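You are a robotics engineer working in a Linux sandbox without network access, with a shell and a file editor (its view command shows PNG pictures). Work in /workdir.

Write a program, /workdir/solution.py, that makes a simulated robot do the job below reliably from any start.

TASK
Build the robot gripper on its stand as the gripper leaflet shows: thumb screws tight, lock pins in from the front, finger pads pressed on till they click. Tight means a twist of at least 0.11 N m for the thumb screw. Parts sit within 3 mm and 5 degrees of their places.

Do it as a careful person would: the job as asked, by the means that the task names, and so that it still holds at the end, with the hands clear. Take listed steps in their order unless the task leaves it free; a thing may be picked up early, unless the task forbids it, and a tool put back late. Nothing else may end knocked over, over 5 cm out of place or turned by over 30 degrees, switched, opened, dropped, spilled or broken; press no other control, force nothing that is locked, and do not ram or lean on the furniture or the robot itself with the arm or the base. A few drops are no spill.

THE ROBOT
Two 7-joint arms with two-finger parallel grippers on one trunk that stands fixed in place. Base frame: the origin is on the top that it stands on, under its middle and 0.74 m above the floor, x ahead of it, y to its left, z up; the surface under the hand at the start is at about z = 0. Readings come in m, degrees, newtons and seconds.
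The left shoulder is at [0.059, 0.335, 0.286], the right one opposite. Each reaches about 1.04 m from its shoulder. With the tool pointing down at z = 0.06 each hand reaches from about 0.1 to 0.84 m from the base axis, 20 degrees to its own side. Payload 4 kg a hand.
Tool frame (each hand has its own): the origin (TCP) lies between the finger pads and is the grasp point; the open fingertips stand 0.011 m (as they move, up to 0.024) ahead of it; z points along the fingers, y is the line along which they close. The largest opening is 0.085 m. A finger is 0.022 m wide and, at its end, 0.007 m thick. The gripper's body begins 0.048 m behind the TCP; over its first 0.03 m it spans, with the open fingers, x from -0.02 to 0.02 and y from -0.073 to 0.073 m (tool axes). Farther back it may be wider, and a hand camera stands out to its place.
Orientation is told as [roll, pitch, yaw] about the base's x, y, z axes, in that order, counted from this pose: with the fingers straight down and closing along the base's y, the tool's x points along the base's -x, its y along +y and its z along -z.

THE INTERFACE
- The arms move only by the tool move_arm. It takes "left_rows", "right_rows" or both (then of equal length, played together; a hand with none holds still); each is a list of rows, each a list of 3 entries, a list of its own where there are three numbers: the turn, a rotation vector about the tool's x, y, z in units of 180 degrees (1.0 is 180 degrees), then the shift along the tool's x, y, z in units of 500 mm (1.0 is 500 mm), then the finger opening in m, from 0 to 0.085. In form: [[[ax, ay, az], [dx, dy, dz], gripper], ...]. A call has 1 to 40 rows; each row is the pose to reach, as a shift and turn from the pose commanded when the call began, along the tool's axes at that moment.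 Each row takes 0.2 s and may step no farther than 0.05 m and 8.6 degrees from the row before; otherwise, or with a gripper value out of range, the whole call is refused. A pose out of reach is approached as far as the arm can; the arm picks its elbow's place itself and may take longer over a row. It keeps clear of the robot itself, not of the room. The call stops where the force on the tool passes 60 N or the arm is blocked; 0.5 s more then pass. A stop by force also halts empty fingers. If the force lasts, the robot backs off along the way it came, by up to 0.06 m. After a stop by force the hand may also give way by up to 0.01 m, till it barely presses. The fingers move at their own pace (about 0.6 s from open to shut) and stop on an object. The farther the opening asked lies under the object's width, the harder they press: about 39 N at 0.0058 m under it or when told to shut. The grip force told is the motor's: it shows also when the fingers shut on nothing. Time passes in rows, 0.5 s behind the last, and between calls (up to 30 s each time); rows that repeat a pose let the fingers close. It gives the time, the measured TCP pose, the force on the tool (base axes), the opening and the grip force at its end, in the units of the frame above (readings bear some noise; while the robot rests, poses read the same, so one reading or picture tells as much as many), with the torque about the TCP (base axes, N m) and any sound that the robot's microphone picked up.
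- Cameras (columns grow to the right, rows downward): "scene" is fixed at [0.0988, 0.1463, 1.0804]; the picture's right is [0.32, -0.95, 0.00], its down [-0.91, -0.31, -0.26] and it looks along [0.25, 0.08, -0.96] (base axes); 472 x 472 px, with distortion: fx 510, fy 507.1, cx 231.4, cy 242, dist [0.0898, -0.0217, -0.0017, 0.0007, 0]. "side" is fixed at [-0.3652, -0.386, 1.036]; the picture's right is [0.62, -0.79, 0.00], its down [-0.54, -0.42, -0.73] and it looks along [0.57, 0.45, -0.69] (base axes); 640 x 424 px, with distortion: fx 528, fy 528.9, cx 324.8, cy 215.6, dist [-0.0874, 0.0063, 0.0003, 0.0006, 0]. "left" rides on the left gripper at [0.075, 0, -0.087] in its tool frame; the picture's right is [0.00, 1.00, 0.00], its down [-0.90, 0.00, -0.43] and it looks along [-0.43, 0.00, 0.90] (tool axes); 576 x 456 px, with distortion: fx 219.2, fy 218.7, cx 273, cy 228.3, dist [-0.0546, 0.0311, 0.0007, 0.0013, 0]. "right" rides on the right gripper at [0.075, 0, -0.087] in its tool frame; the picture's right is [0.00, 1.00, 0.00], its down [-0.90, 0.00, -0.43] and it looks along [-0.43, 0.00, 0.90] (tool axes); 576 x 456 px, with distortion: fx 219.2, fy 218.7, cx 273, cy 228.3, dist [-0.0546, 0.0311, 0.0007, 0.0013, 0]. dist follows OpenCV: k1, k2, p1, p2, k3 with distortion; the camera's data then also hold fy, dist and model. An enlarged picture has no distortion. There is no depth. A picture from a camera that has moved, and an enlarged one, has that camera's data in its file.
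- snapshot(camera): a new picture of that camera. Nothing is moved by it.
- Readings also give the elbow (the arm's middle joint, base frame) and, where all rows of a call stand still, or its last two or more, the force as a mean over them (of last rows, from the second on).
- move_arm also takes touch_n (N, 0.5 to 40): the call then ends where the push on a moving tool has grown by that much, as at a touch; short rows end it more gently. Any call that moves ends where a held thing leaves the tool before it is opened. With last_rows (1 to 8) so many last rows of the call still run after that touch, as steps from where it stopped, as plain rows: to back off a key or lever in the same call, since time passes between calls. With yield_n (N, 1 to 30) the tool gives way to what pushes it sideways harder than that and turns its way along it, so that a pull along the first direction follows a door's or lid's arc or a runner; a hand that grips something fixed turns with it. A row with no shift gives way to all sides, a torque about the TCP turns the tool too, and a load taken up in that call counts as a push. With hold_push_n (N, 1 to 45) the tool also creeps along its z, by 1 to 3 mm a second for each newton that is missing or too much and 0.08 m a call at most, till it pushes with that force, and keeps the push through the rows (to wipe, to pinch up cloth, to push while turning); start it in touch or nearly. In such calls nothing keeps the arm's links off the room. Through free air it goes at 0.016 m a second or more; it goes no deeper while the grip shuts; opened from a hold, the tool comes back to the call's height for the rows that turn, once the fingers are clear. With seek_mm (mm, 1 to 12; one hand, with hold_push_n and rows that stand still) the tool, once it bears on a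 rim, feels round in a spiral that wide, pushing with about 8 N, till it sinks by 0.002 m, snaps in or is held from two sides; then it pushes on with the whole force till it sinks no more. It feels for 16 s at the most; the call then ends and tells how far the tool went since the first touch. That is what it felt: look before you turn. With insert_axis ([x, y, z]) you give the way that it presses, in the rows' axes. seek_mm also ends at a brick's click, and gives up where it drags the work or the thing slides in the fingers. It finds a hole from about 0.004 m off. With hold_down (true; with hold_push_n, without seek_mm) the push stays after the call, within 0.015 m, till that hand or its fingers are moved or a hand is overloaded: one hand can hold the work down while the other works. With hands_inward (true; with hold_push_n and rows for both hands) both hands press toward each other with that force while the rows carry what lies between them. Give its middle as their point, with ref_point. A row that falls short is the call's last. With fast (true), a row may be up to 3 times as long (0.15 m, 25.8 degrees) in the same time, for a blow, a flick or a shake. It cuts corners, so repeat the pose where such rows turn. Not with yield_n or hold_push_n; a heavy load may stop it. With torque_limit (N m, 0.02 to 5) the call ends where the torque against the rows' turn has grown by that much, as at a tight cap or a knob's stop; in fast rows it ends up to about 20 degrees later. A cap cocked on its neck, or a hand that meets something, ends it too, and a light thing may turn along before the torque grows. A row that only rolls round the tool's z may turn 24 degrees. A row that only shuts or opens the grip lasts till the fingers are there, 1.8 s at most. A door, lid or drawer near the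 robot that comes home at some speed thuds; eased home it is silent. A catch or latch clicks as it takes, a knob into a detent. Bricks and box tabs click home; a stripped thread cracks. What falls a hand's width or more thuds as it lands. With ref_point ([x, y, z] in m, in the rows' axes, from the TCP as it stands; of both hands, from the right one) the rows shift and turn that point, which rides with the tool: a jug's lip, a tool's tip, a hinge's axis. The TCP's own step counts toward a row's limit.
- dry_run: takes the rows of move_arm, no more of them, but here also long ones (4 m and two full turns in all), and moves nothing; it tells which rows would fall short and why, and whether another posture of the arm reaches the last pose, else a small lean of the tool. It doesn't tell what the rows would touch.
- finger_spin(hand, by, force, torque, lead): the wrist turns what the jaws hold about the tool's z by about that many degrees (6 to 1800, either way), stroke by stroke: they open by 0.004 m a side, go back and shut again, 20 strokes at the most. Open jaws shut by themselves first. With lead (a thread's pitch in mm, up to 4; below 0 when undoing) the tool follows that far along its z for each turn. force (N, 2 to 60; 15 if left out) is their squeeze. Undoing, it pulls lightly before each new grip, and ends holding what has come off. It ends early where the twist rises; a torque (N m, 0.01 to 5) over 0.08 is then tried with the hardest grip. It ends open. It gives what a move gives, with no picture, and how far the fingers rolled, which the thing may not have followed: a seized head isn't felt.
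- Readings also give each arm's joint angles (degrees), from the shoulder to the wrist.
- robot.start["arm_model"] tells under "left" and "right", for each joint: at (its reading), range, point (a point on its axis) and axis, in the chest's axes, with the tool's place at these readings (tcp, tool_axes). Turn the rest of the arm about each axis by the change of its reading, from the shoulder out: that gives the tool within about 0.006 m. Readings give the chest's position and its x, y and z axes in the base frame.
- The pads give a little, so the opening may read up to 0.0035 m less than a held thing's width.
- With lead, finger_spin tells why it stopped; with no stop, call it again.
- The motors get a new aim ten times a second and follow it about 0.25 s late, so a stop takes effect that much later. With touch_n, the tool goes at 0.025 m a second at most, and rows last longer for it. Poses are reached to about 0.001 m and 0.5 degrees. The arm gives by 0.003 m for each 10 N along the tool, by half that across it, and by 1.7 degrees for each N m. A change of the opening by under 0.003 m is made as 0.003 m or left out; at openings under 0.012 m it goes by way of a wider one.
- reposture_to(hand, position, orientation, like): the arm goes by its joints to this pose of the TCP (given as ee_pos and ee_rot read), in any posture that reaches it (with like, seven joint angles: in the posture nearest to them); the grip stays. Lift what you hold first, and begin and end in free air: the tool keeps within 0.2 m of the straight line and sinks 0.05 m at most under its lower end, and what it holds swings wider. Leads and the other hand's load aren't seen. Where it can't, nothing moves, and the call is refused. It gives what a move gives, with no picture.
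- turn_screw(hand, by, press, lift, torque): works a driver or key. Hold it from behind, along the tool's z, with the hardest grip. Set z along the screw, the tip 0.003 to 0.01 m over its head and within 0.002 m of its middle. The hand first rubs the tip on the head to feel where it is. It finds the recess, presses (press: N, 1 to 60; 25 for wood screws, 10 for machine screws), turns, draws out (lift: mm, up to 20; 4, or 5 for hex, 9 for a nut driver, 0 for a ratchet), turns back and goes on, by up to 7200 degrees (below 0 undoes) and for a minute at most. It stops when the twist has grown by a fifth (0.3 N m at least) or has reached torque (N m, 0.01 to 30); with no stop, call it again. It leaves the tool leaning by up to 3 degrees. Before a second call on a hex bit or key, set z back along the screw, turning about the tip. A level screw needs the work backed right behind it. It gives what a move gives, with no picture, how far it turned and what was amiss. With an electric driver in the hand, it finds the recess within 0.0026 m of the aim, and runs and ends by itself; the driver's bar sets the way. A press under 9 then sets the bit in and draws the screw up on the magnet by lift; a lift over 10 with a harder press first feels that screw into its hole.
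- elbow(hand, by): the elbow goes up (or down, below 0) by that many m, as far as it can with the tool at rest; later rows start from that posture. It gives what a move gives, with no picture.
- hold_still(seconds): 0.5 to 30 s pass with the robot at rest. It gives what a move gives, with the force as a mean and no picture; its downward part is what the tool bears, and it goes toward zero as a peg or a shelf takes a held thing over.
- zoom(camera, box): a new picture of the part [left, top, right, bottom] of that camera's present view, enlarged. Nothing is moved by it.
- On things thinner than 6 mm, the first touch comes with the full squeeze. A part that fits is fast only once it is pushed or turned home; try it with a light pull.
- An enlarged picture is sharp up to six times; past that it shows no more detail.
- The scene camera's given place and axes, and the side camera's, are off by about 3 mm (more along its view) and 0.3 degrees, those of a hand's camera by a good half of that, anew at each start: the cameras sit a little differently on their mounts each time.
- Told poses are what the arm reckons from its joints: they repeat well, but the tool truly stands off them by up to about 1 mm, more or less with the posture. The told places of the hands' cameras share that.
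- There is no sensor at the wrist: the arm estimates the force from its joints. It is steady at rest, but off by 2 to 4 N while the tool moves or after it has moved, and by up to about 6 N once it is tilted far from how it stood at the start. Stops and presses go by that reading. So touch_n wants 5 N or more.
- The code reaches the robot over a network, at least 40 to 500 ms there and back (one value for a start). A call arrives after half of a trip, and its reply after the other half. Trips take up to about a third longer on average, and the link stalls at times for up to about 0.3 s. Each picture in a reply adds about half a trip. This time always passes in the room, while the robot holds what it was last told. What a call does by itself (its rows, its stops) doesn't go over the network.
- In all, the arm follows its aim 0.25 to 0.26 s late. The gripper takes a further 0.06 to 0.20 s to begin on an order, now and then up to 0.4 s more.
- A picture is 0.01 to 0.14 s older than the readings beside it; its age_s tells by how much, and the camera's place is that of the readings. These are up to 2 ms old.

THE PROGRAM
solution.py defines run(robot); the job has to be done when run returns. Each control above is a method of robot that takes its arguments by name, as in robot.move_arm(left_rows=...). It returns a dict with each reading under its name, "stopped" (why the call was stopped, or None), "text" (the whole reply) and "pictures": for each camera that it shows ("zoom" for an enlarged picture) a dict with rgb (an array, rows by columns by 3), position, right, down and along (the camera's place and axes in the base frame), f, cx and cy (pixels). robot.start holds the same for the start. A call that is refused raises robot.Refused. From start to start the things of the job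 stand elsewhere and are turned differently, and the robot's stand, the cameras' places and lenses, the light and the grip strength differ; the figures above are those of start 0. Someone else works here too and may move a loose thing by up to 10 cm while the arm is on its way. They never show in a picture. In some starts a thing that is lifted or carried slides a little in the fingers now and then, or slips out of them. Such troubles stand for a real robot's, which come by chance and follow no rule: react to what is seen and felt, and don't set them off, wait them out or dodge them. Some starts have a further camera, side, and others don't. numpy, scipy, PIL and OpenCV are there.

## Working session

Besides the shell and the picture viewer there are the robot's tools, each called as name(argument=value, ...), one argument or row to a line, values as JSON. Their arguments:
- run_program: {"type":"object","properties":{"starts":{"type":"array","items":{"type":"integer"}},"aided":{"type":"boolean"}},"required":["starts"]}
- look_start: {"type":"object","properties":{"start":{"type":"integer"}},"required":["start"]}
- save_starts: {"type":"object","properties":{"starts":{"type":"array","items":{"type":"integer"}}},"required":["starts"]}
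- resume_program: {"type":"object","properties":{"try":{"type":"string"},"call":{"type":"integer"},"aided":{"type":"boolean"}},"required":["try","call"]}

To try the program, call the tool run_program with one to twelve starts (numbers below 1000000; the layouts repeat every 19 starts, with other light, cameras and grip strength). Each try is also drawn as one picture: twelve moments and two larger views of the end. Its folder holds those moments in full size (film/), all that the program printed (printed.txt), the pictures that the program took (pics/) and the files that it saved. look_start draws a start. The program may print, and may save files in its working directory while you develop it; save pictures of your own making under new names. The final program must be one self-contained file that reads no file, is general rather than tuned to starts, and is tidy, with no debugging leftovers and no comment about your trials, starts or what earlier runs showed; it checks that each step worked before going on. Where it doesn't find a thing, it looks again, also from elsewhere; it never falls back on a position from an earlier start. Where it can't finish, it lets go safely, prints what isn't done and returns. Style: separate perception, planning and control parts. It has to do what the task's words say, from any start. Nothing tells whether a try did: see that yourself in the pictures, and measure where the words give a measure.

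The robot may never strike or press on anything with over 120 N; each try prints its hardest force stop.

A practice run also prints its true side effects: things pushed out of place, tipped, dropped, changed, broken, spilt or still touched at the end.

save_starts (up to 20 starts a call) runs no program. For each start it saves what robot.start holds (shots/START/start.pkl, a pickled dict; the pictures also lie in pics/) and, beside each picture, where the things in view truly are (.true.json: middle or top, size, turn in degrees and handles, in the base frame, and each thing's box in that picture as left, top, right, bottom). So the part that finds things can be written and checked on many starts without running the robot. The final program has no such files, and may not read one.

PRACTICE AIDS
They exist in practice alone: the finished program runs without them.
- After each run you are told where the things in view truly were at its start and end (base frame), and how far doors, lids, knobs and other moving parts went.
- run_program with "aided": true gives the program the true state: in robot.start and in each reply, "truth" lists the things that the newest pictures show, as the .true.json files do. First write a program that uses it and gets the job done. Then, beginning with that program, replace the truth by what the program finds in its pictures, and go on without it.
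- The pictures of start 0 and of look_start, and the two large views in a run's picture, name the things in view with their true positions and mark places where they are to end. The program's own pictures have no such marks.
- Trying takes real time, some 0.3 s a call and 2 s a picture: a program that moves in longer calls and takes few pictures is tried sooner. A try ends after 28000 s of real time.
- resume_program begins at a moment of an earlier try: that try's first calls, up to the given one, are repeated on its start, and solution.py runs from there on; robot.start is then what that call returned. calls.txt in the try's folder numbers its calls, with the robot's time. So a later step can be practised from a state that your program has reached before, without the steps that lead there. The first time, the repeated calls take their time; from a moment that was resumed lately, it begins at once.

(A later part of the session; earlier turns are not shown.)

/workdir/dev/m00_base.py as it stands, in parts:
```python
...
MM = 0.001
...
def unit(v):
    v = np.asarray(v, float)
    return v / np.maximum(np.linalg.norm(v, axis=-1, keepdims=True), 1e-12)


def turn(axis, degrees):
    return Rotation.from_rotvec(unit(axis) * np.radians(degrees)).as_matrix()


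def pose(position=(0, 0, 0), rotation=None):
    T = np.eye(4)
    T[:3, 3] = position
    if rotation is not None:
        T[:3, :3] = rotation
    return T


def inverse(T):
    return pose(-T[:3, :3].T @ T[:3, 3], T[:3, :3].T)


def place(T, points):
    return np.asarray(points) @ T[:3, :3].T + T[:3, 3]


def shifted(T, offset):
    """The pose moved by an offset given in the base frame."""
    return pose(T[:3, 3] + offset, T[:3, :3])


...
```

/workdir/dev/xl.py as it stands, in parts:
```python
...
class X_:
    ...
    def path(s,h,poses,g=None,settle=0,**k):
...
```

View /workdir/tmp/a.png

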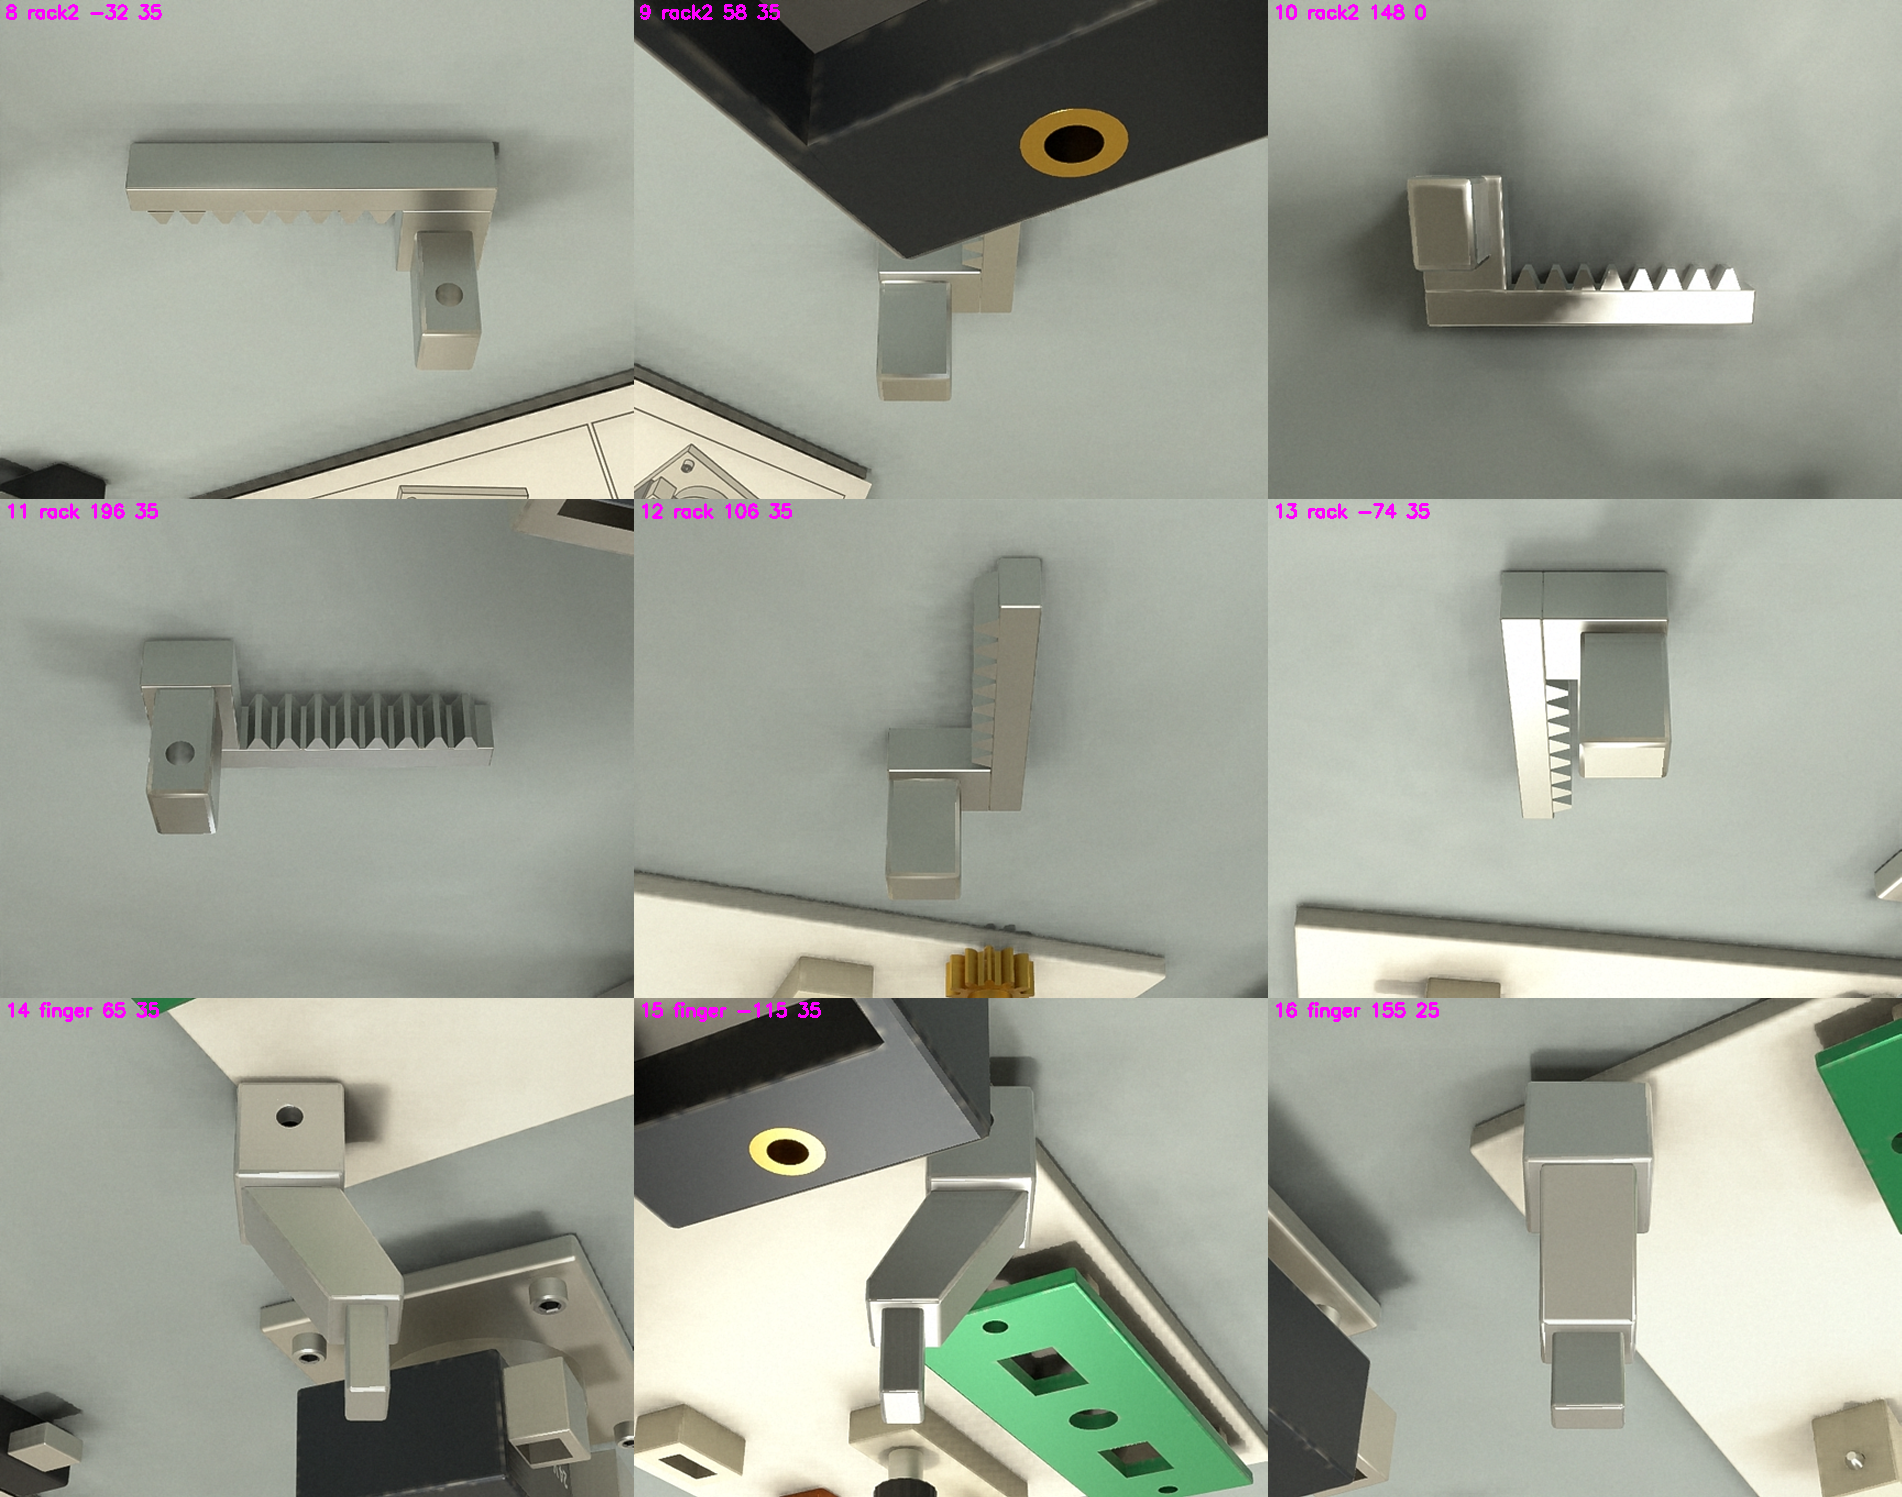

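View /workdir/tmp/b.png

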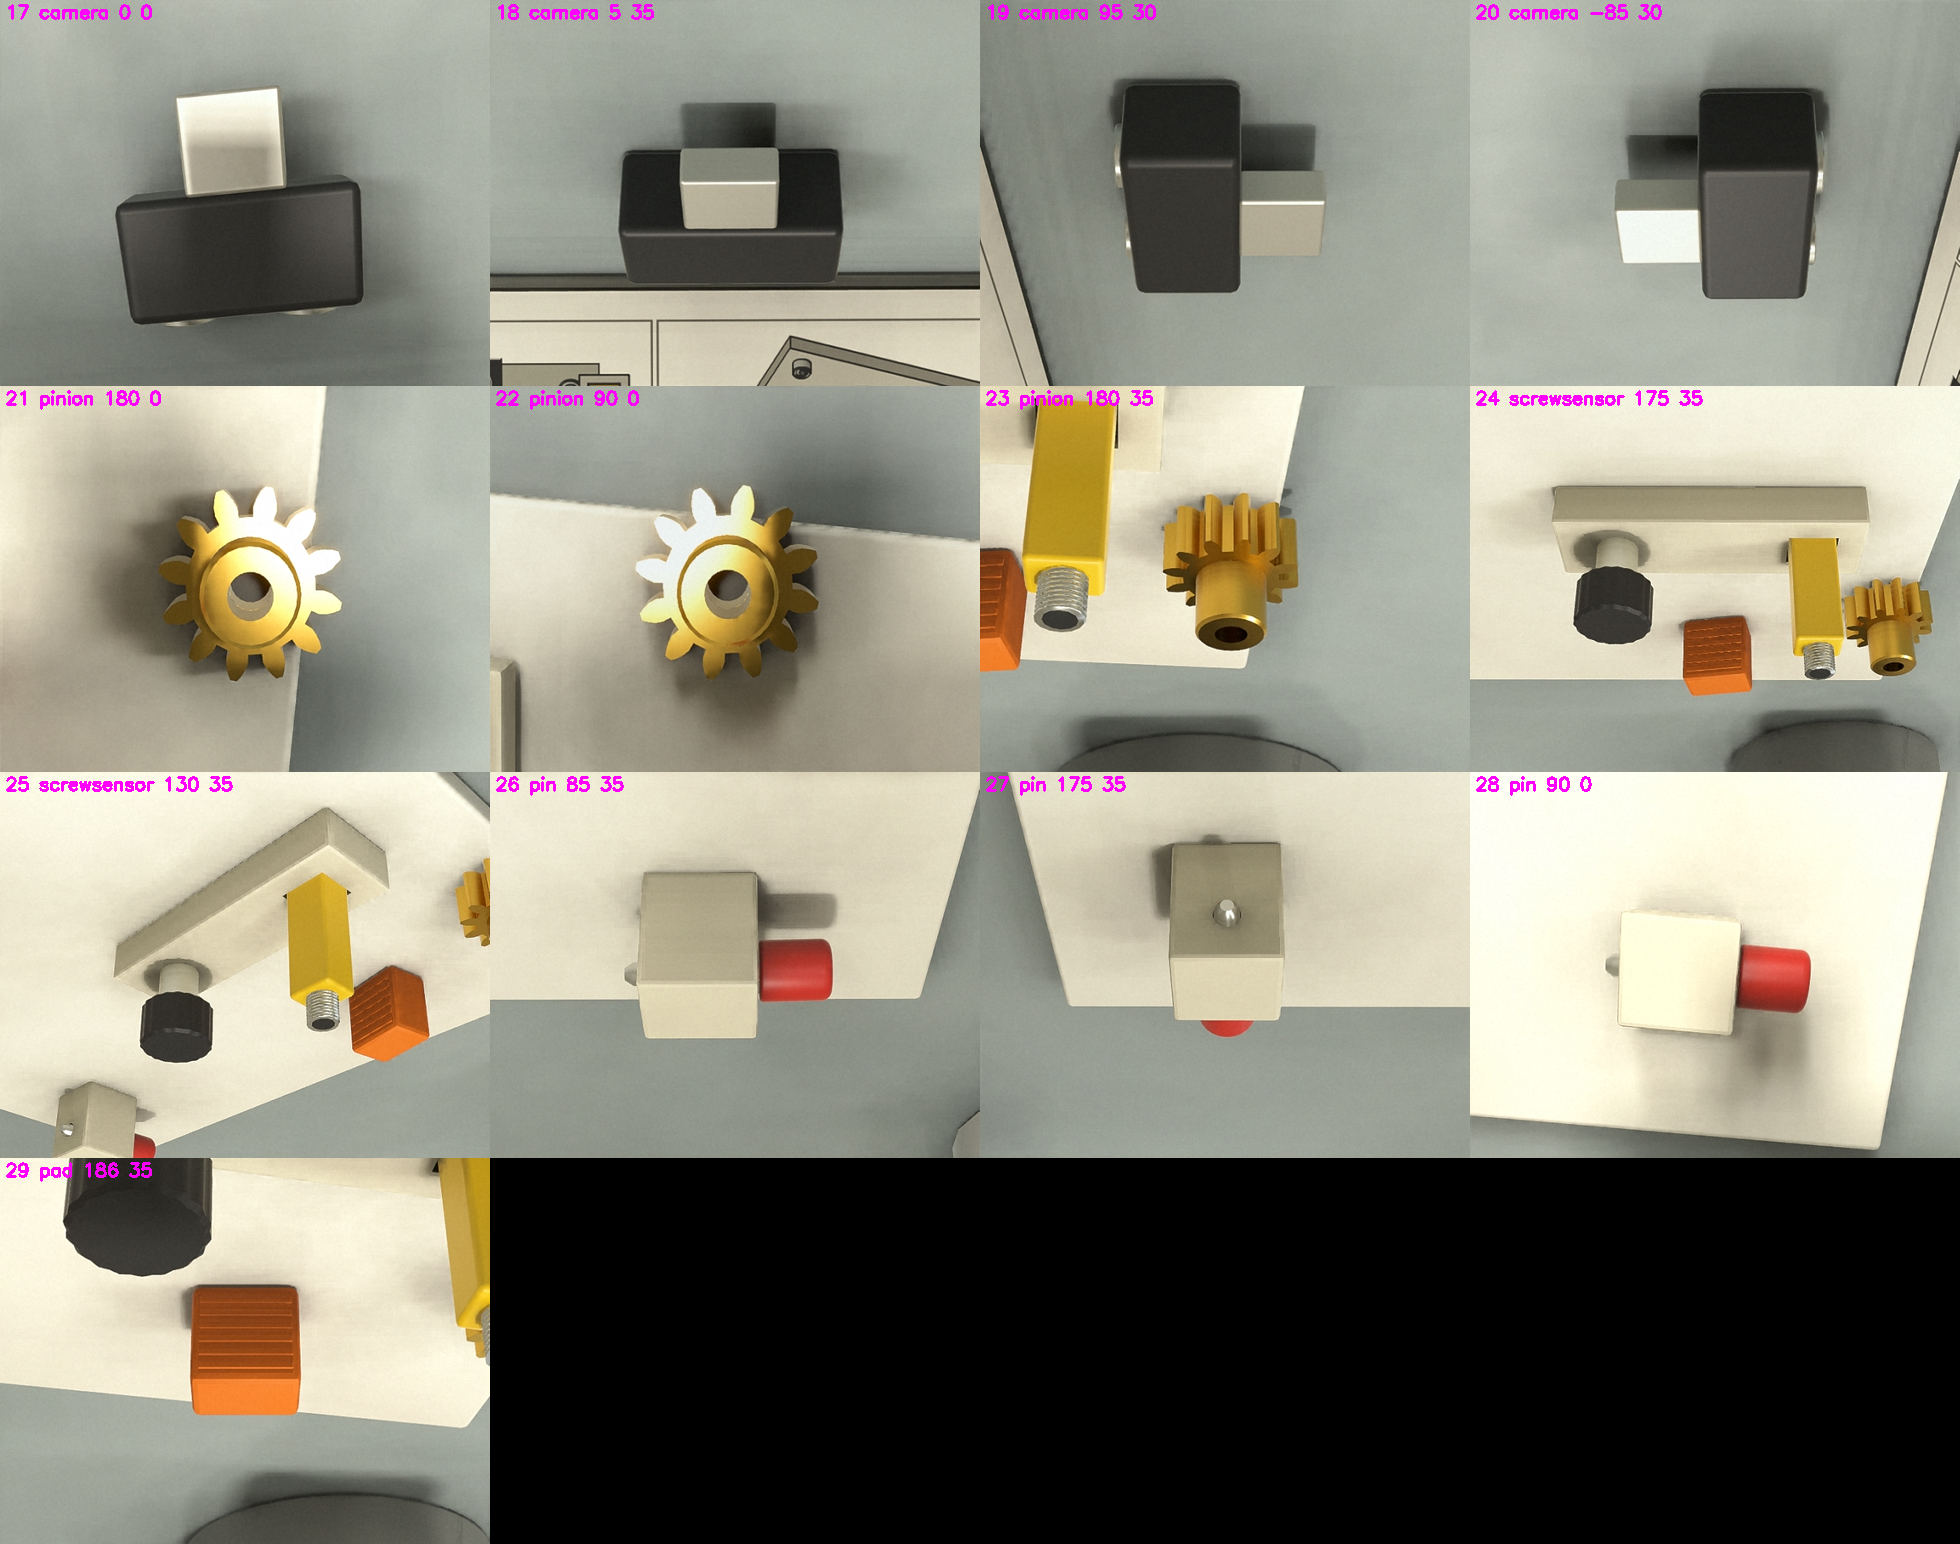

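View /workdir/tmp/c.png

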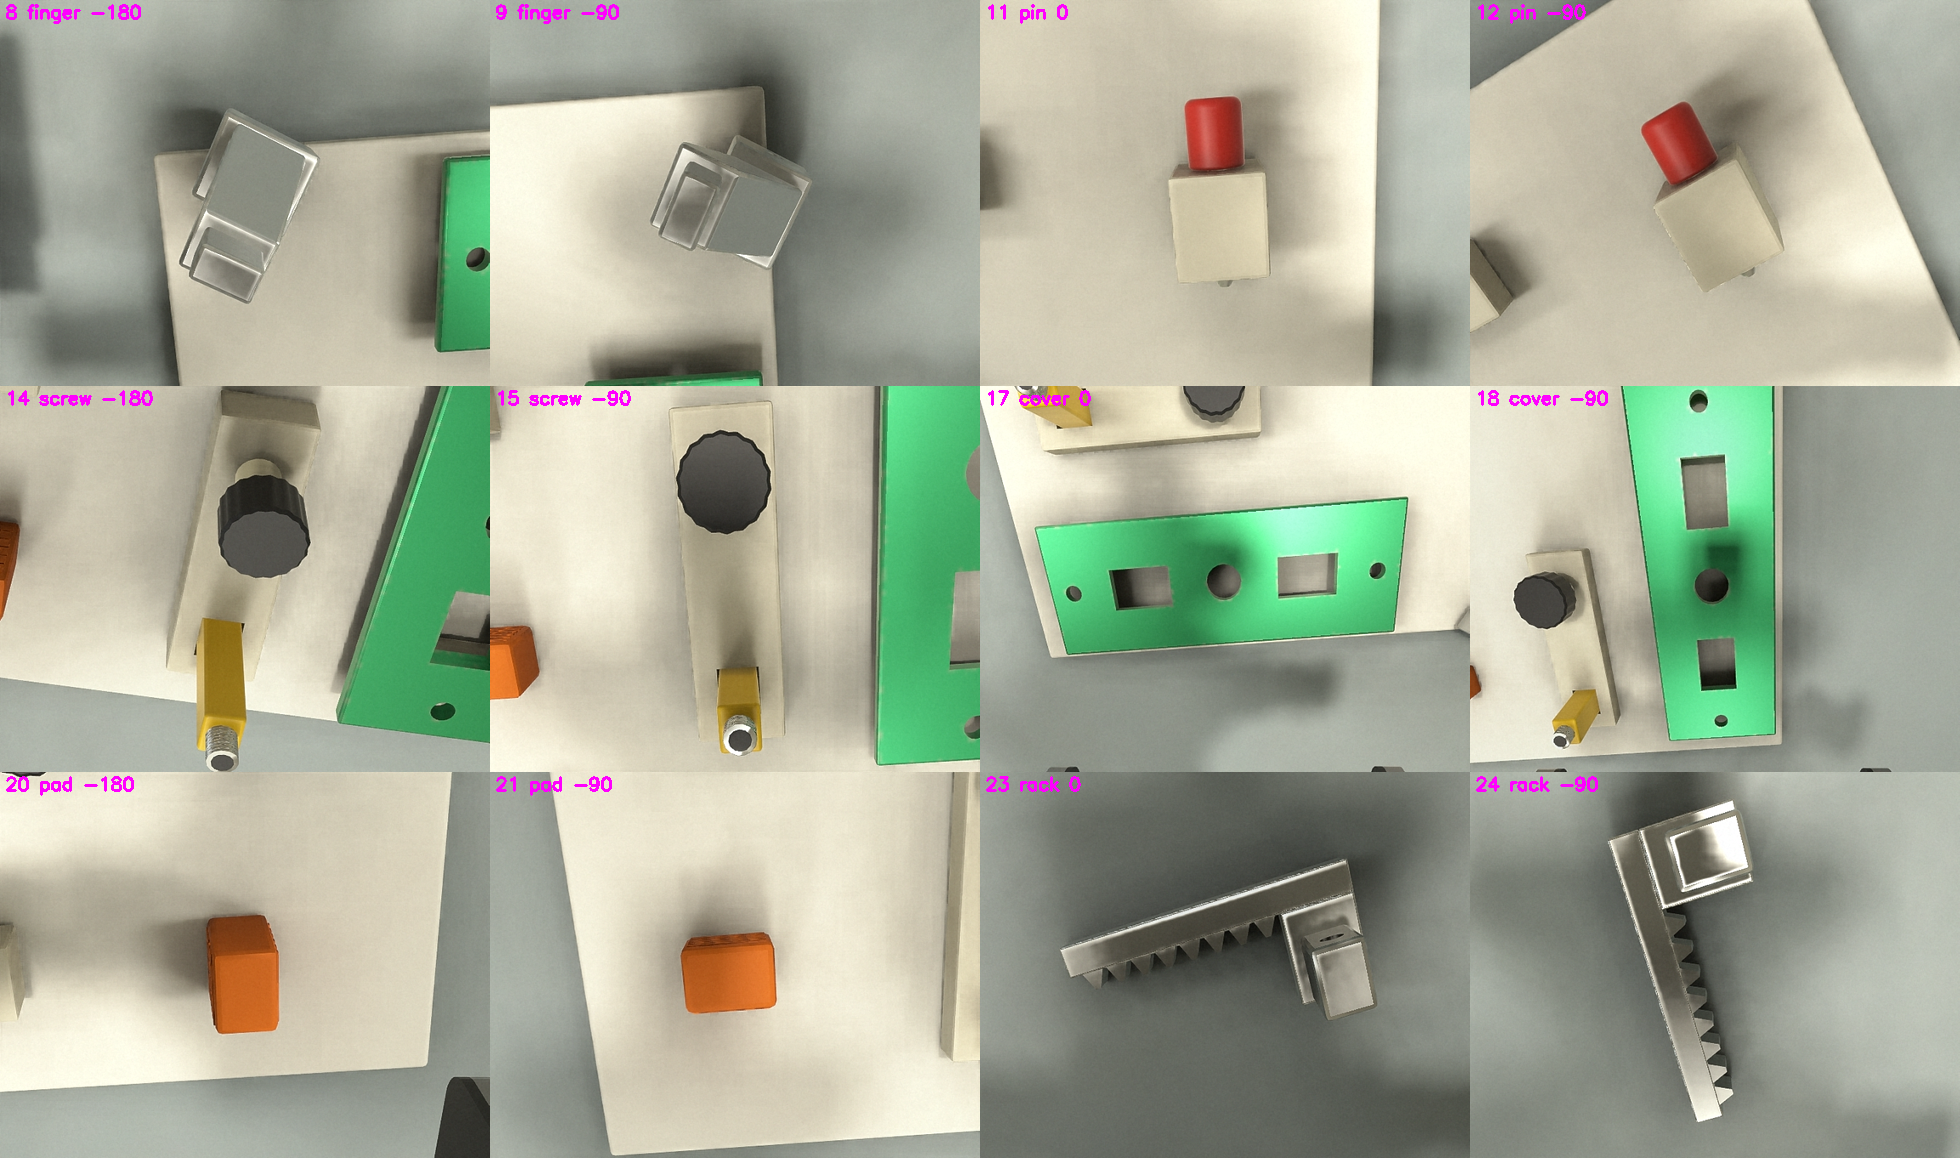

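```bash
cd /workdir; cat > dev/m10_solid.py <<'E'
from m00_base import *
# ---8<---
# ============================================================================
# Shapes
# ============================================================================


def block(x, y, z):
    """Corners of a box; a single number is a size centred on zero."""
    spans = [(-s / 2, s / 2) if np.isscalar(s) else s for s in (x, y, z)]
    return np.array(list(itertools.product(*spans)), float)


def lathe(*rings, at=(0, 0), sides=24):
    """Corners of a round body about z from its rings, each (diameter, z)."""
    a = np.arange(sides) * 2 * np.pi / sides
    return np.vstack([np.c_[at[0] + d / 2 * np.cos(a), at[1] + d / 2 * np.sin(a), np.full(sides, z)]
                      for d, z in rings])


def rod(diameter, z, at=(0, 0), sides=24):
    return lathe((diameter, z[0]), (diameter, z[1]), at=at, sides=sides)


class Solid:
    """A convex body, or a hole in the bodies of its shape, from corners in mm."""

    def __init__(self, corners, paint, rounding=0.0):
        self.corners, self.paint, self.rounding = np.array(corners, float) * MM, paint, rounding * MM
        hull = ConvexHull(self.corners)
        self.volume = hull.volume
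        self.planes = hull.equations[np.unique(hull.equations.round(5), axis=0, return_index=True)[1]]
        self.triangles, self.normals = self.corners[hull.simplices], hull.equations[:, :3]
        self.neighbours = hull.neighbors

    def depth(self, points):
        """How far points lie inside the solid (below zero: outside)."""
        return -(points @ self.planes[:, :3].T + self.planes[:, 3]).max(-1)

    def ridges(self, spacing):
        """Points along the edges, with direction, both faces' normals and the length each stands for."""
        found = []
        for i, k in itertools.product(range(len(self.triangles)), range(3)):
            j = self.neighbours[i, k]
            if j > i and self.normals[i] @ self.normals[j] < 0.9999:
                a, b = np.delete(self.triangles[i], k, 0)
                length = np.linalg.norm(b - a)
                count = max(1, round(length / spacing - 0.01))
                found += [np.r_[a + (b - a) * (n + 0.5) / count, (b - a) / length,
                                self.normals[i], self.normals[j], length / count] for n in range(count)]
        return np.array(found)

    def skin(self, spacing):
        """Points spread over the faces, with their normals."""
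        a, b, c = self.triangles.swapaxes(0, 1)
        area = np.linalg.norm(np.cross(b - a, c - a), axis=1) / 2
        steps = np.arange(max(8, int(area.sum() / spacing ** 2))) + 0.5
        face = np.searchsorted(np.cumsum(area), steps / len(steps) * area.sum())
        u, v = np.sqrt(steps * 0.7548777 % 1)[:, None], (steps * 0.5698403 % 1)[:, None]
        return a[face] * (1 - u) + (b[face] * (1 - v) + c[face] * v) * u, self.normals[face]

    def crossing(self, starts, rays, grow):
        """Where along rays (0 at their starts, 1 at their ends) they enter and leave the solid."""
        height = starts @ self.planes[:, :3].T + self.planes[:, 3] - grow
        slope = rays @ self.planes[:, :3].T
        at = -height / np.where(np.abs(slope) < 1e-12, 1e-12, slope)
        return (np.where(slope <= -1e-12, at, 0).max(1, initial=0),
                np.where(slope > -1e-12, at, 1).min(1, initial=1))


class Shape:
    """A rigid thing made of solids and holes, with the edges that a camera can see on it."""

    def __init__(self, solids, spacing=1.5):
        self.solids = [s for s in solids if s.paint != "hole"]
        self.holes = [s for s in solids if s.paint == "hole"]
        self.corners = np.vstack([s.corners for s in self.solids])
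        self.middle = (self.corners.min(0) + self.corners.max(0)) / 2
        self.radius = np.linalg.norm(self.corners - self.middle, axis=1).max()
        self.spacing = spacing * MM
        self.edges = np.vstack([self._edges_of(s) for s in solids])

    def filled(self, points):
        inside = np.any([s.depth(points) > 0 for s in self.solids], 0)
        for hole in self.holes:
            inside &= hole.depth(points) < 0
        return inside

    def _edges_of(self, solid):
        """The solid's ridges that are neither buried nor in a flat seam of one paint."""
        e = solid.ridges(self.spacing)
        a = (np.arange(8) + 0.5)[:, None, None] * np.pi / 4
        ring = e[:, :3] + 0.1 * MM * (np.cos(a) * e[:, 6:9] + np.sin(a) * np.cross(e[:, 3:6], e[:, 6:9]))
        share = self.filled(ring).sum(0)
        smooth = np.sum(e[:, 6:9] * e[:, 9:12], 1) > 0.9
        inlay = solid.paint != "hole" and not any(s.paint == solid.paint for s in self.solids if s is not solid
                                                  and (s.depth(solid.corners) > -0.1 * MM).any())
        outer = (share > 0) & (share < 4)
        keep = np.where(smooth, (share > 0) & (share <= 4) & (solid.paint != "hole"),
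                        outer | ((share > 4) & (share < 8)) | ((share == 4) & inlay))
        return np.c_[e, np.where(outer, solid.rounding, 0), smooth, outer | smooth][keep]

    def hides(self, points, eye):
        """Which points the shape hides from an eye; both are in the shape's frame."""
        rays = eye - points
        nearest = np.clip(np.sum((self.middle - points) * rays, 1) / np.sum(rays * rays, 1), 0, 1)
        near = np.linalg.norm(points + nearest[:, None] * rays - self.middle, axis=1) < self.radius
        hidden = np.zeros(len(points), bool)
        if near.any():
            starts, rays = points[near], rays[near]
            gaps = [hole.crossing(starts, rays, 0.05 * MM) for hole in self.holes]
            for solid in self.solids:
                enter, leave = solid.crossing(starts, rays, -0.05 * MM)
                blocked = enter < leave
                for begin, end in gaps:
                    blocked &= (begin > enter) | (end < leave)
                hidden[near] |= blocked
        return hidden

    def outline(self, eye, chosen=None):
        """The edges seen from an eye: their numbers, points, directions and weights."""
        if chosen is None:
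            rays = eye - self.edges[:, :3]
            first, second = (np.sum(self.edges[:, k:k + 3] * rays, 1) > 0 for k in (6, 9))
            chosen = np.flatnonzero((first != second) | (self.edges[:, 14] == 0))
            chosen = chosen[~self.hides(self.edges[chosen, :3], eye)]
        e = self.edges[chosen]
        point, along, first, second, rounding = e[:, :3], e[:, 3:6], e[:, 6:9], e[:, 9:12], e[:, 13:14]
        ray, out = unit(eye - point), unit(first + second)
        contour = (np.sum(first * ray, 1) * np.sum(second * ray, 1) < 0) & (e[:, 15] > 0)
        across = np.cross(along, ray)
        rim = unit(across) * np.sign(np.sum(across * out, 1))[:, None]
        core = point - rounding * (first + second) / (1 + np.sum(first * second, 1))[:, None]
        weight = e[:, 12] / MM * np.linalg.norm(across, axis=1) * np.where(contour, 1.0, 0.5)
        return chosen, core + rounding * np.where(contour[:, None], rim, out), along, weight
E
cat > dev/m20_view.py <<'E'
from m10_solid import *
# ---8<---
# ============================================================================
# Perception
# ============================================================================


class View:
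    """An undistorted picture with the pose of its camera (x right, y down, z along)."""

    def __init__(self, picture, camera):
        self.rgb, self.camera = picture["rgb"], camera
        self.f, self.centre = picture["f"], np.array([picture["cx"], picture["cy"]], float)
        self.size = np.array(self.rgb.shape[1::-1])
        self.blockers = []
        self.tone = cv2.GaussianBlur(np.sqrt(self.rgb.astype(np.float32) + 12) * 16, (0, 0), 0.8)
        fine = self.tone - cv2.GaussianBlur(self.tone, (0, 0), 1.5)
        self.grain = max(0.25, 1.5 * float(np.median(np.abs(fine[::3, ::3]))))

    @property
    def eye(self):
        return self.camera[:3, 3]

    def project(self, points):
        """Pixels and depths of points."""
        p = (points - self.eye) @ self.camera[:3, :3]
        depth = np.maximum(p[..., 2], 1e-3)
        return self.centre + self.f * p[..., :2] / depth[..., None], depth

    def rays(self, pixels):
        p = (np.asarray(pixels, float) - self.centre) / self.f
        return np.concatenate([p, np.ones_like(p[..., :1])], -1) @ self.camera[:3, :3].T

    def on_level(self, pixels, z):
        """The points at a height that pixels show."""
        rays = self.rays(pixels)
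        return self.eye + rays * ((z - self.eye[2]) / np.minimum(rays[..., 2:], -1e-3))

    def shows(self, points, border=4):
        pixels, depth = self.project(points)
        return (depth > 0.02) & (pixels > border).all(-1) & (pixels < self.size - 1 - border).all(-1)

    def open_to(self, points, others=()):
        """Which points are in the picture and hidden by none of the (shape, pose) pairs."""
        seen = self.shows(points)
        for shape, T in [*self.blockers, *others]:
            back = inverse(T)
            seen[seen] = ~shape.hides(place(back, points[seen]), place(back, self.eye))
        return seen

    def steps(self, pixels, normals, reach):
        """The strength of the picture's edges along short lines across the given ones."""
        offsets = np.arange(-reach - 6, reach + 7, dtype=np.float32)
        tangents = normals[:, ::-1] * [1, -1]
        profile = 0
        for side in (-2.0, 0.0, 2.0):
            grid = (pixels + side * tangents)[:, None] + offsets[:, None] * normals[:, None]
            profile = profile + cv2.remap(self.tone, grid.astype(np.float32), None, cv2.INTER_LINEAR,
                                          borderMode=cv2.BORDER_REPLICATE) / 3
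        slope = (profile[:, 2:] - profile[:, :-2]) / 2
        sharp = slope[:, 4:-4] - 0.3 * (slope[:, :-8] + slope[:, 8:])
        return np.minimum(np.linalg.norm(slope[:, 4:-4], axis=2), np.linalg.norm(sharp, axis=2)) / self.grain

    def matches(self, points, along, reach):
        """For edge points: the picture's edges beside them, as offsets in m and strengths from 0 to 1.

        Also gives, for each point, the way in space along which those offsets count.
        """
        pixels, depth = self.project(points)
        tangents = unit(self.project(points + MM * along)[0] - pixels)
        normals = tangents[:, ::-1] * [-1, 1]
        span = int(np.clip(np.ceil(reach * self.f / np.median(depth)), 3, 60))
        s = self.steps(pixels, normals, span)
        before, here, after = s[:, :-2], s[:, 1:-1], s[:, 2:]
        peak = (here > before) & (here >= after)
        fine = np.where(peak, (before - after) / np.minimum(2 * (before - 2 * here + after), -1e-6), 0)
        offsets = (np.arange(-span, span + 1) + fine) * (depth / self.f)[:, None]
        strength = np.where(peak, here ** 3 / (here ** 3 + 3.0 ** 3), 0)
        lean = np.sum(normals * (pixels - self.centre), 1) / self.f
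        return offsets, strength, np.c_[normals, -lean] @ self.camera[:3, :3].T, np.where(peak, here, 0)
E
cat > dev/meas.py <<'E'
"""dimension fitting from saved pictures"""
import sys,pickle; sys.path.insert(0,'/workdir/dev')
from m20_view import *
np.set_printoptions(precision=2,suppress=True,linewidth=200)
def campose(p): 
    R=np.array([p['right'],p['down'],p['along']]).T; u,_,v=np.linalg.svd(R); return pose(p['position'],u@v)
def load(f,idx,corr=np.eye(4)):
    P=pickle.load(open(f,'rb'))['pics']; out=[]
    for i in idx:
        v=View(P[i]['pic'],campose(P[i]['pic'])@corr); v.rec=P[i]; out.append(v)
    return out
def draw(v,items,scale=1.0,crop=None):
    im=cv2.resize(v.rgb[...,::-1],None,fx=scale,fy=scale,interpolation=cv2.INTER_CUBIC).copy()
    for k,(sh,T) in enumerate(items):
        _,p,a,w=sh.outline(place(inverse(T),v.eye)); P=place(T,p); ok=v.open_to(P,[o for o in items if o[1] is not T])
        px=(v.project(P[ok])[0]+0.5)*scale-0.5
        for q,ww in zip(px,w[ok]): cv2.circle(im,(int(q[0]*16),int(q[1]*16)),14,[(255,0,255),(255,255,0),(0,0,255)][k%3],-1,cv2.LINE_AA,4)
    return im
def mont(ims,out,cols):
    h=max(i.shape[0] for i in ims);w=max(i.shape[1] for i in ims)
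    M=np.zeros((h*((len(ims)+cols-1)//cols),w*cols,3),np.uint8)
    for k,i in enumerate(ims): M[k//cols*h:k//cols*h+i.shape[0],k%cols*w:k%cols*w+i.shape[1]]=i
    cv2.imwrite(out,M)
def twist(T,x,c):
    R=Rotation.from_rotvec(x[3:6]).as_matrix(); return pose(c+R@(T[:3,3]-c)+x[:3],R@T[:3,:3])
def fitdims(make,P,free,T,views,sig=(3,3,2,2,1.5,1,1,.7,.5,.4,.3,.25,.2,.2,.2),pv=0.5,mount=None,tilt=0.3,psig=1.0,others=(),verbose=True):
    """make(P)->Shape; pv per-view translation prior in mm; mount: (t mm, r deg) prior to fit shared camera correction"""
    P=dict(P); P0=dict(P); n=len(free); nv=len(views); base=[v.camera.copy() for v in views]
    N=6+n+6+3*nv; acc=np.zeros(N); C=np.eye(4)
    for it,s in enumerate(sig):
        s*=MM; sh=make(P); ds=[]
        use=s<=1.6*MM
        for k in free if use else []:
            for e in (0.002,-0.002,0.0005):
                Q=dict(P); Q[k]+=e; d=make(Q)
                if len(d.edges)==len(sh.edges): break
            ds.append((d,e))
        c=place(T,sh.middle); H=np.zeros((N,N)); g=np.zeros(N); sc=[];rs=[]
        for iv,v in enumerate(views):
            eye=place(inverse(T),v.eye); ch,p,a,w=sh.outline(eye); W=place(T,p); ok=v.open_to(W,others)
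            ch,p,a,w,W=ch[ok],p[ok],a[ok],w[ok],W[ok]
            off,st,way,raw=v.matches(W,a@T[:3,:3].T,3*s)
            k=st*np.sqrt(raw)*np.exp(-0.5*(off/s)**2); tot=k.sum(1); r=(k*off).sum(1)/(tot+1e-9); conf=tot/(tot+0.7)
            J=np.zeros((len(W),N)); J[:,:3]=way; J[:,3:6]=np.cross(W-c,way)
            for i,(d,e) in enumerate(ds):
                if len(d.edges)!=len(sh.edges): continue
                pd=d.outline(eye,ch)[1]; dd=(pd-p)/e
                bad=np.linalg.norm(dd,axis=1)>12*MM
                if bad.any():
                    from scipy.spatial import cKDTree
                    j=cKDTree(d.edges[:,:3]+0.2*MM*(d.edges[:,6:9]+d.edges[:,9:12])).query(sh.edges[ch,:3]+0.2*MM*(sh.edges[ch,6:9]+sh.edges[ch,9:12]))[1]
                    dd=(d.outline(eye,j)[1]-p)/e; dd[np.linalg.norm(dd,axis=1)>12*MM]=0
                J[:,6+i]=np.sum((dd@T[:3,:3].T)*way,1)
            Rc=v.camera[:3,:3]; wc=way@Rc; pc=(W-v.eye)@Rc
            J[:,6+n:9+n]=-wc; J[:,9+n:12+n]=-np.cross(pc,wc); J[:,12+n+3*iv:15+n+3*iv]=-way
            ww=w*conf/(0.4*MM+s)**2*0.5
            H+=J.T@(J*ww[:,None]); g+=J.T@(ww*r); sc.append((w*(st*np.exp(-0.5*(off/s)**2)).max(1)).sum()/w.sum()); rs.append(np.sqrt((w*conf*r*r).sum()/(w*conf).sum())/MM)
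        mt,mr=mount or (1e-4,1e-5)
        pr=np.r_[[20*MM]*3,np.radians([tilt,tilt,20]),[psig]*n,[mt*MM]*3,np.radians([mr]*3),[pv*MM]*(3*nv)]
        x=np.linalg.solve(H+np.diag(pr**-2.),g-acc/pr**2); acc+=x
        T=twist(T,x,c)
        for i,k in enumerate(free): P[k]+=x[6+i]
        C=pose(acc[6+n:9+n],Rotation.from_rotvec(acc[9+n:12+n]).as_matrix())
        for iv,v in enumerate(views): v.camera=shifted(base[iv]@C,acc[12+n+3*iv:15+n+3*iv])
    sd=np.sqrt(np.diag(np.linalg.inv(H+np.diag(pr**-2.))))
    if verbose:
        print('T',T[:3,3]*1000,Rotation.from_matrix(T[:3,:3]).as_euler('xyz',degrees=True)); print('score',np.array(sc),'rms',np.array(rs))
        print('  '.join(f'{k}={P[k]:.2f}({sd[6+i]:.2f})' for i,k in enumerate(free)))
        if mount: print('mount',acc[6+n:9+n]*1000,np.degrees(acc[9+n:12+n]),sd[6+n:9+n]*1000)
        print('per view',(acc[12+n:].reshape(-1,3)*1000).round(1).tolist())
    return P,T,C
def tri(views,pix):
    A=np.zeros((3,3));b=np.zeros(3)
    for v,p in zip(views,pix):
        d=unit(v.rays(p)); M=np.eye(3)-np.outer(d,d); A+=M;b+=M@v.eye
    return np.linalg.solve(A,b)
E
cat > tmp/h1.py <<'E'
import sys; sys.path.insert(0,'/workdir/dev')
from meas import *
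V=load('runs/006_start9/x.pkl',range(8))
def t(*a): 
    return tri([V[i] for i,_,_ in a],[(x-576*(i%3),y-454*(i//3)) for i,x,y in a])*1000
print(V[0].size,[round(v.grain,2) for v in V])
A=t((0,110,313),(4,673,734),(1,910,190),(5,1481,495),(2,1354,362)) ;
print(t((0,110,313),(4,673,734)),t((0,436,312),(4,1024,734)))
print(t((1,910,190),(5,1481,495)),t((1,894,372),(5,1471,876)))
print('axle',t((0,273,315),(4,848,735),(1,900,304)))
print('corner front',t((0,67,272),(4,636,655)),t((0,476,272),(4,1060,655)),'back',t((0,98,341),(4,660,803)),t((0,447,341),(4,1039,803)))
print('chan',t((0,134,281),(4,700,667)),t((0,411,281),(4,996,667)),t((0,152,338),(4,716,795)))
print('floor',t((0,160,315),(4,725,786)))
print('sock',t((0,66,228),(4,642,607)),t((0,123,228),(4,697,607)),t((0,79,234),(4,653,618)),t((0,115,234),(4,689,618)),t((0,87,250),(4,657,645)))
print('sock bottom',t((0,77,186),(2,1293,266)))
print('mid',t((0,234,228),(4,811,610)),t((0,307,228),(4,883,610)),t((0,245,234),(4,821,620)),t((0,297,234),(4,874,620)),t((0,246,248),(4,822,644)))
print('base',t((0,121,114),(4,716,604)),t((0,425,114),(4,986,604)))
print('bolt',t((0,150,144),(4,739,628)))
E
python tmp/h1.py
```

```text
[576 454] [0.68, 0.52, 0.59, 0.53, 0.48, 0.45, 0.5, 0.46]
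[ 358.41 -204.2    70.93] [358.24 -76.55  70.5 ]
[357.62 -76.33  70.25] [ 357.65 -203.62   70.56]
axle [ 358.42 -140.39   71.46]
corner front [ 332.15 -213.27   69.24] [331.93 -67.45  69.3 ] back [ 384.91 -215.24   69.24] [384.52 -66.63  69.56]
chan [ 335.92 -190.62   70.75] [335.73 -89.73  70.74] [ 381.55 -192.07   69.75]
floor [ 381.01 -190.59   58.96]
sock [ 317.28 -211.19   61.11] [ 317.27 -191.86   61.14] [ 320.68 -207.85   61.12] [ 320.65 -195.29   61.12] [ 329.24 -207.51   61.83]
sock bottom [ 326.77 -215.52   30.09]
mid [ 318.03 -153.18   60.38] [ 318.   -128.04   60.39] [ 321.14 -149.68   60.61] [ 321.11 -131.31   60.61] [ 328.76 -149.66   61.09]
base [ 313.81 -199.9     7.29] [313.61 -81.43   7.35]
bolt [ 323.29 -189.42   13.94]
```

```bash
cd /workdir; cat > tmp/h2.py <<'E'
import sys,time; sys.path.insert(0,'/workdir/dev')
from meas import *
def make(P):
    g=lambda k:P[k]
    S=[Solid(block(g('L'),g('W'),(-g('H'),0)),'dark',0.8),
       Solid(block(g('cl'),g('cw'),(-g('cd'),0)),'hole'),
       Solid(block(g('ml'),(-g('mf'),-g('W')/2),(-g('mb'),-g('mt'))),'steel',0.4),
       Solid(block(g('mhl'),(-g('mh0'),-g('mh1')),(-g('mb')+2,-g('mt'))),'hole'),
       Solid(block(g('bl'),g('bw'),(-70,-g('bt'))),'steel',0.6)]
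    for s in (-1,1):
        S+=[Solid(rod(g('nd'),(-3,0),(s*g('nx'),0)),'brass'),Solid(rod(g('nh'),(-12,0),(s*g('nx'),0)),'hole'),
            Solid(block(g('sl'),(-g('sf'),-g('W')/2),(-g('sb'),-g('st')))+[s*g('sx'),0,0],'steel',0.4),
            Solid(block(g('shl'),(-g('sh0'),-g('sh1')),(-g('sb')+2,-g('st')))+[s*g('sx'),0,0],'hole')]
    return Shape(S,2.0)
def axle(P): return Shape([Solid(lathe((P['d'],-13),(P['d'],P['t']-0.8),(P['d']-1.6,P['t'])),'steel')],0.7)
P=dict(L=148,W=54,H=30,cl=102,cw=45.5,cd=12,ml=25,mf=40.5,mb=26,mt=9.5,mhl=18.5,mh0=37.3,mh1=29.7,bl=120,bw=90,bt=63,nd=10.5,nx=64,nh=5.5,sl=19.3,sf=41,sb=26,st=9,sx=61.5,shl=12.6,sh0=37.7,sh1=27.3)
P={k:v+0.013*i for i,(k,v) in enumerate(P.items())}
V=load('runs/006_start9/x.pkl',range(8))+load('runs/004_start9/x.pkl',[4,5,6,7])
T=pose([.3584,-.1404,.070],turn(Z,-90))
t=time.time(); sh=make(P); print(time.time()-t,len(sh.edges))
P,T,C=fitdims(make,P,list(P),T,V,mount=(2,0.3),psig=1.5,sig=(1.5,1.5,1.2,1,1,.7,.5,.4,.3,.25,.2,.2,.2))
pickle.dump((P,T,C),open('tmp/housing.pkl','wb'))
sh=make(P); mont([draw(v,[(sh,T)],1.1) for v in V[:6]],'tmp/a.png',3)
fitdims(axle,dict(d=5,t=0),['d','t'],T,V,pv=0.001,sig=(1,.7,.5,.3,.2,.2))
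E
time python tmp/h2.py
```

```text
0.13872122764587402 1896
T [ 358.38 -139.84   71.11] [  0.08  -0.05 -90.12]
score [0.72 0.69 0.71 0.72 0.7  0.7  0.72 0.68 0.74 0.74 0.75 0.74] rms [0.17 0.16 0.17 0.16 0.16 0.16 0.15 0.16 0.15 0.15 0.15 0.13]
L=148.24(0.22)  W=53.96(0.09)  H=33.47(0.10)  cl=101.51(0.16)  cw=44.91(0.08)  cd=11.81(0.08)  ml=25.52(0.11)  mf=40.84(0.08)  mb=28.77(0.15)  mt=9.81(0.09)  mhl=18.63(0.13)  mh0=37.42(0.08)  mh1=27.49(0.09)  bl=120.07(0.22)  bw=90.49(0.14)  bt=62.79(0.12)  nd=10.70(0.11)  nx=64.41(0.11)  nh=5.63(0.12)  sl=19.61(0.08)  sf=41.69(0.07)  sb=28.81(0.12)  st=9.89(0.07)  sx=62.32(0.09)  shl=12.65(0.10)  sh0=38.40(0.08)  sh1=26.90(0.15)
mount [ 0.68  0.73 -2.24] [ 0.02 -0.04  0.18] [0.22 0.39 0.6 ]
per view [[0.3, 0.2, -0.0], [-0.2, 0.2, -0.1], [0.1, 0.1, -0.1], [0.4, -0.5, 0.7], [0.1, 0.2, 0.3], [0.4, 0.0, 0.4], [0.1, 0.1, 0.3], [-0.0, 0.2, 0.2], [-0.1, 0.3, -0.3], [-0.3, -0.1, -0.5], [-0.3, -0.6, -0.4], [-0.4, -0.1, -0.4]]
T [ 358.51 -139.71   72.42] [  0.07  -0.04 -88.21]
score [0.49 0.7  0.5  0.67 0.47 0.44 0.51 0.55 0.61 0.55 0.53 0.63] rms [0.22 0.12 0.23 0.14 0.23 0.24 0.22 0.19 0.18 0.22 0.22 0.16]
d=5.84(0.11)  t=-0.56(0.32)
per view [[-0.0, -0.0, 0.0], [0.0, -0.0, 0.0], [0.0, 0.0, -0.0], [0.0, 0.0, 0.0], [-0.0, 0.0, -0.0], [-0.0, 0.0, -0.0], [0.0, 0.0, -0.0], [0.0, -0.0, -0.0], [-0.0, 0.0, -0.0], [-0.0, -0.0, 0.0], [-0.0, -0.0, -0.0], [-0.0, 0.0, -0.0]]
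real	0m45.749s
user	0m52.786s
sys	0m0.243s
```

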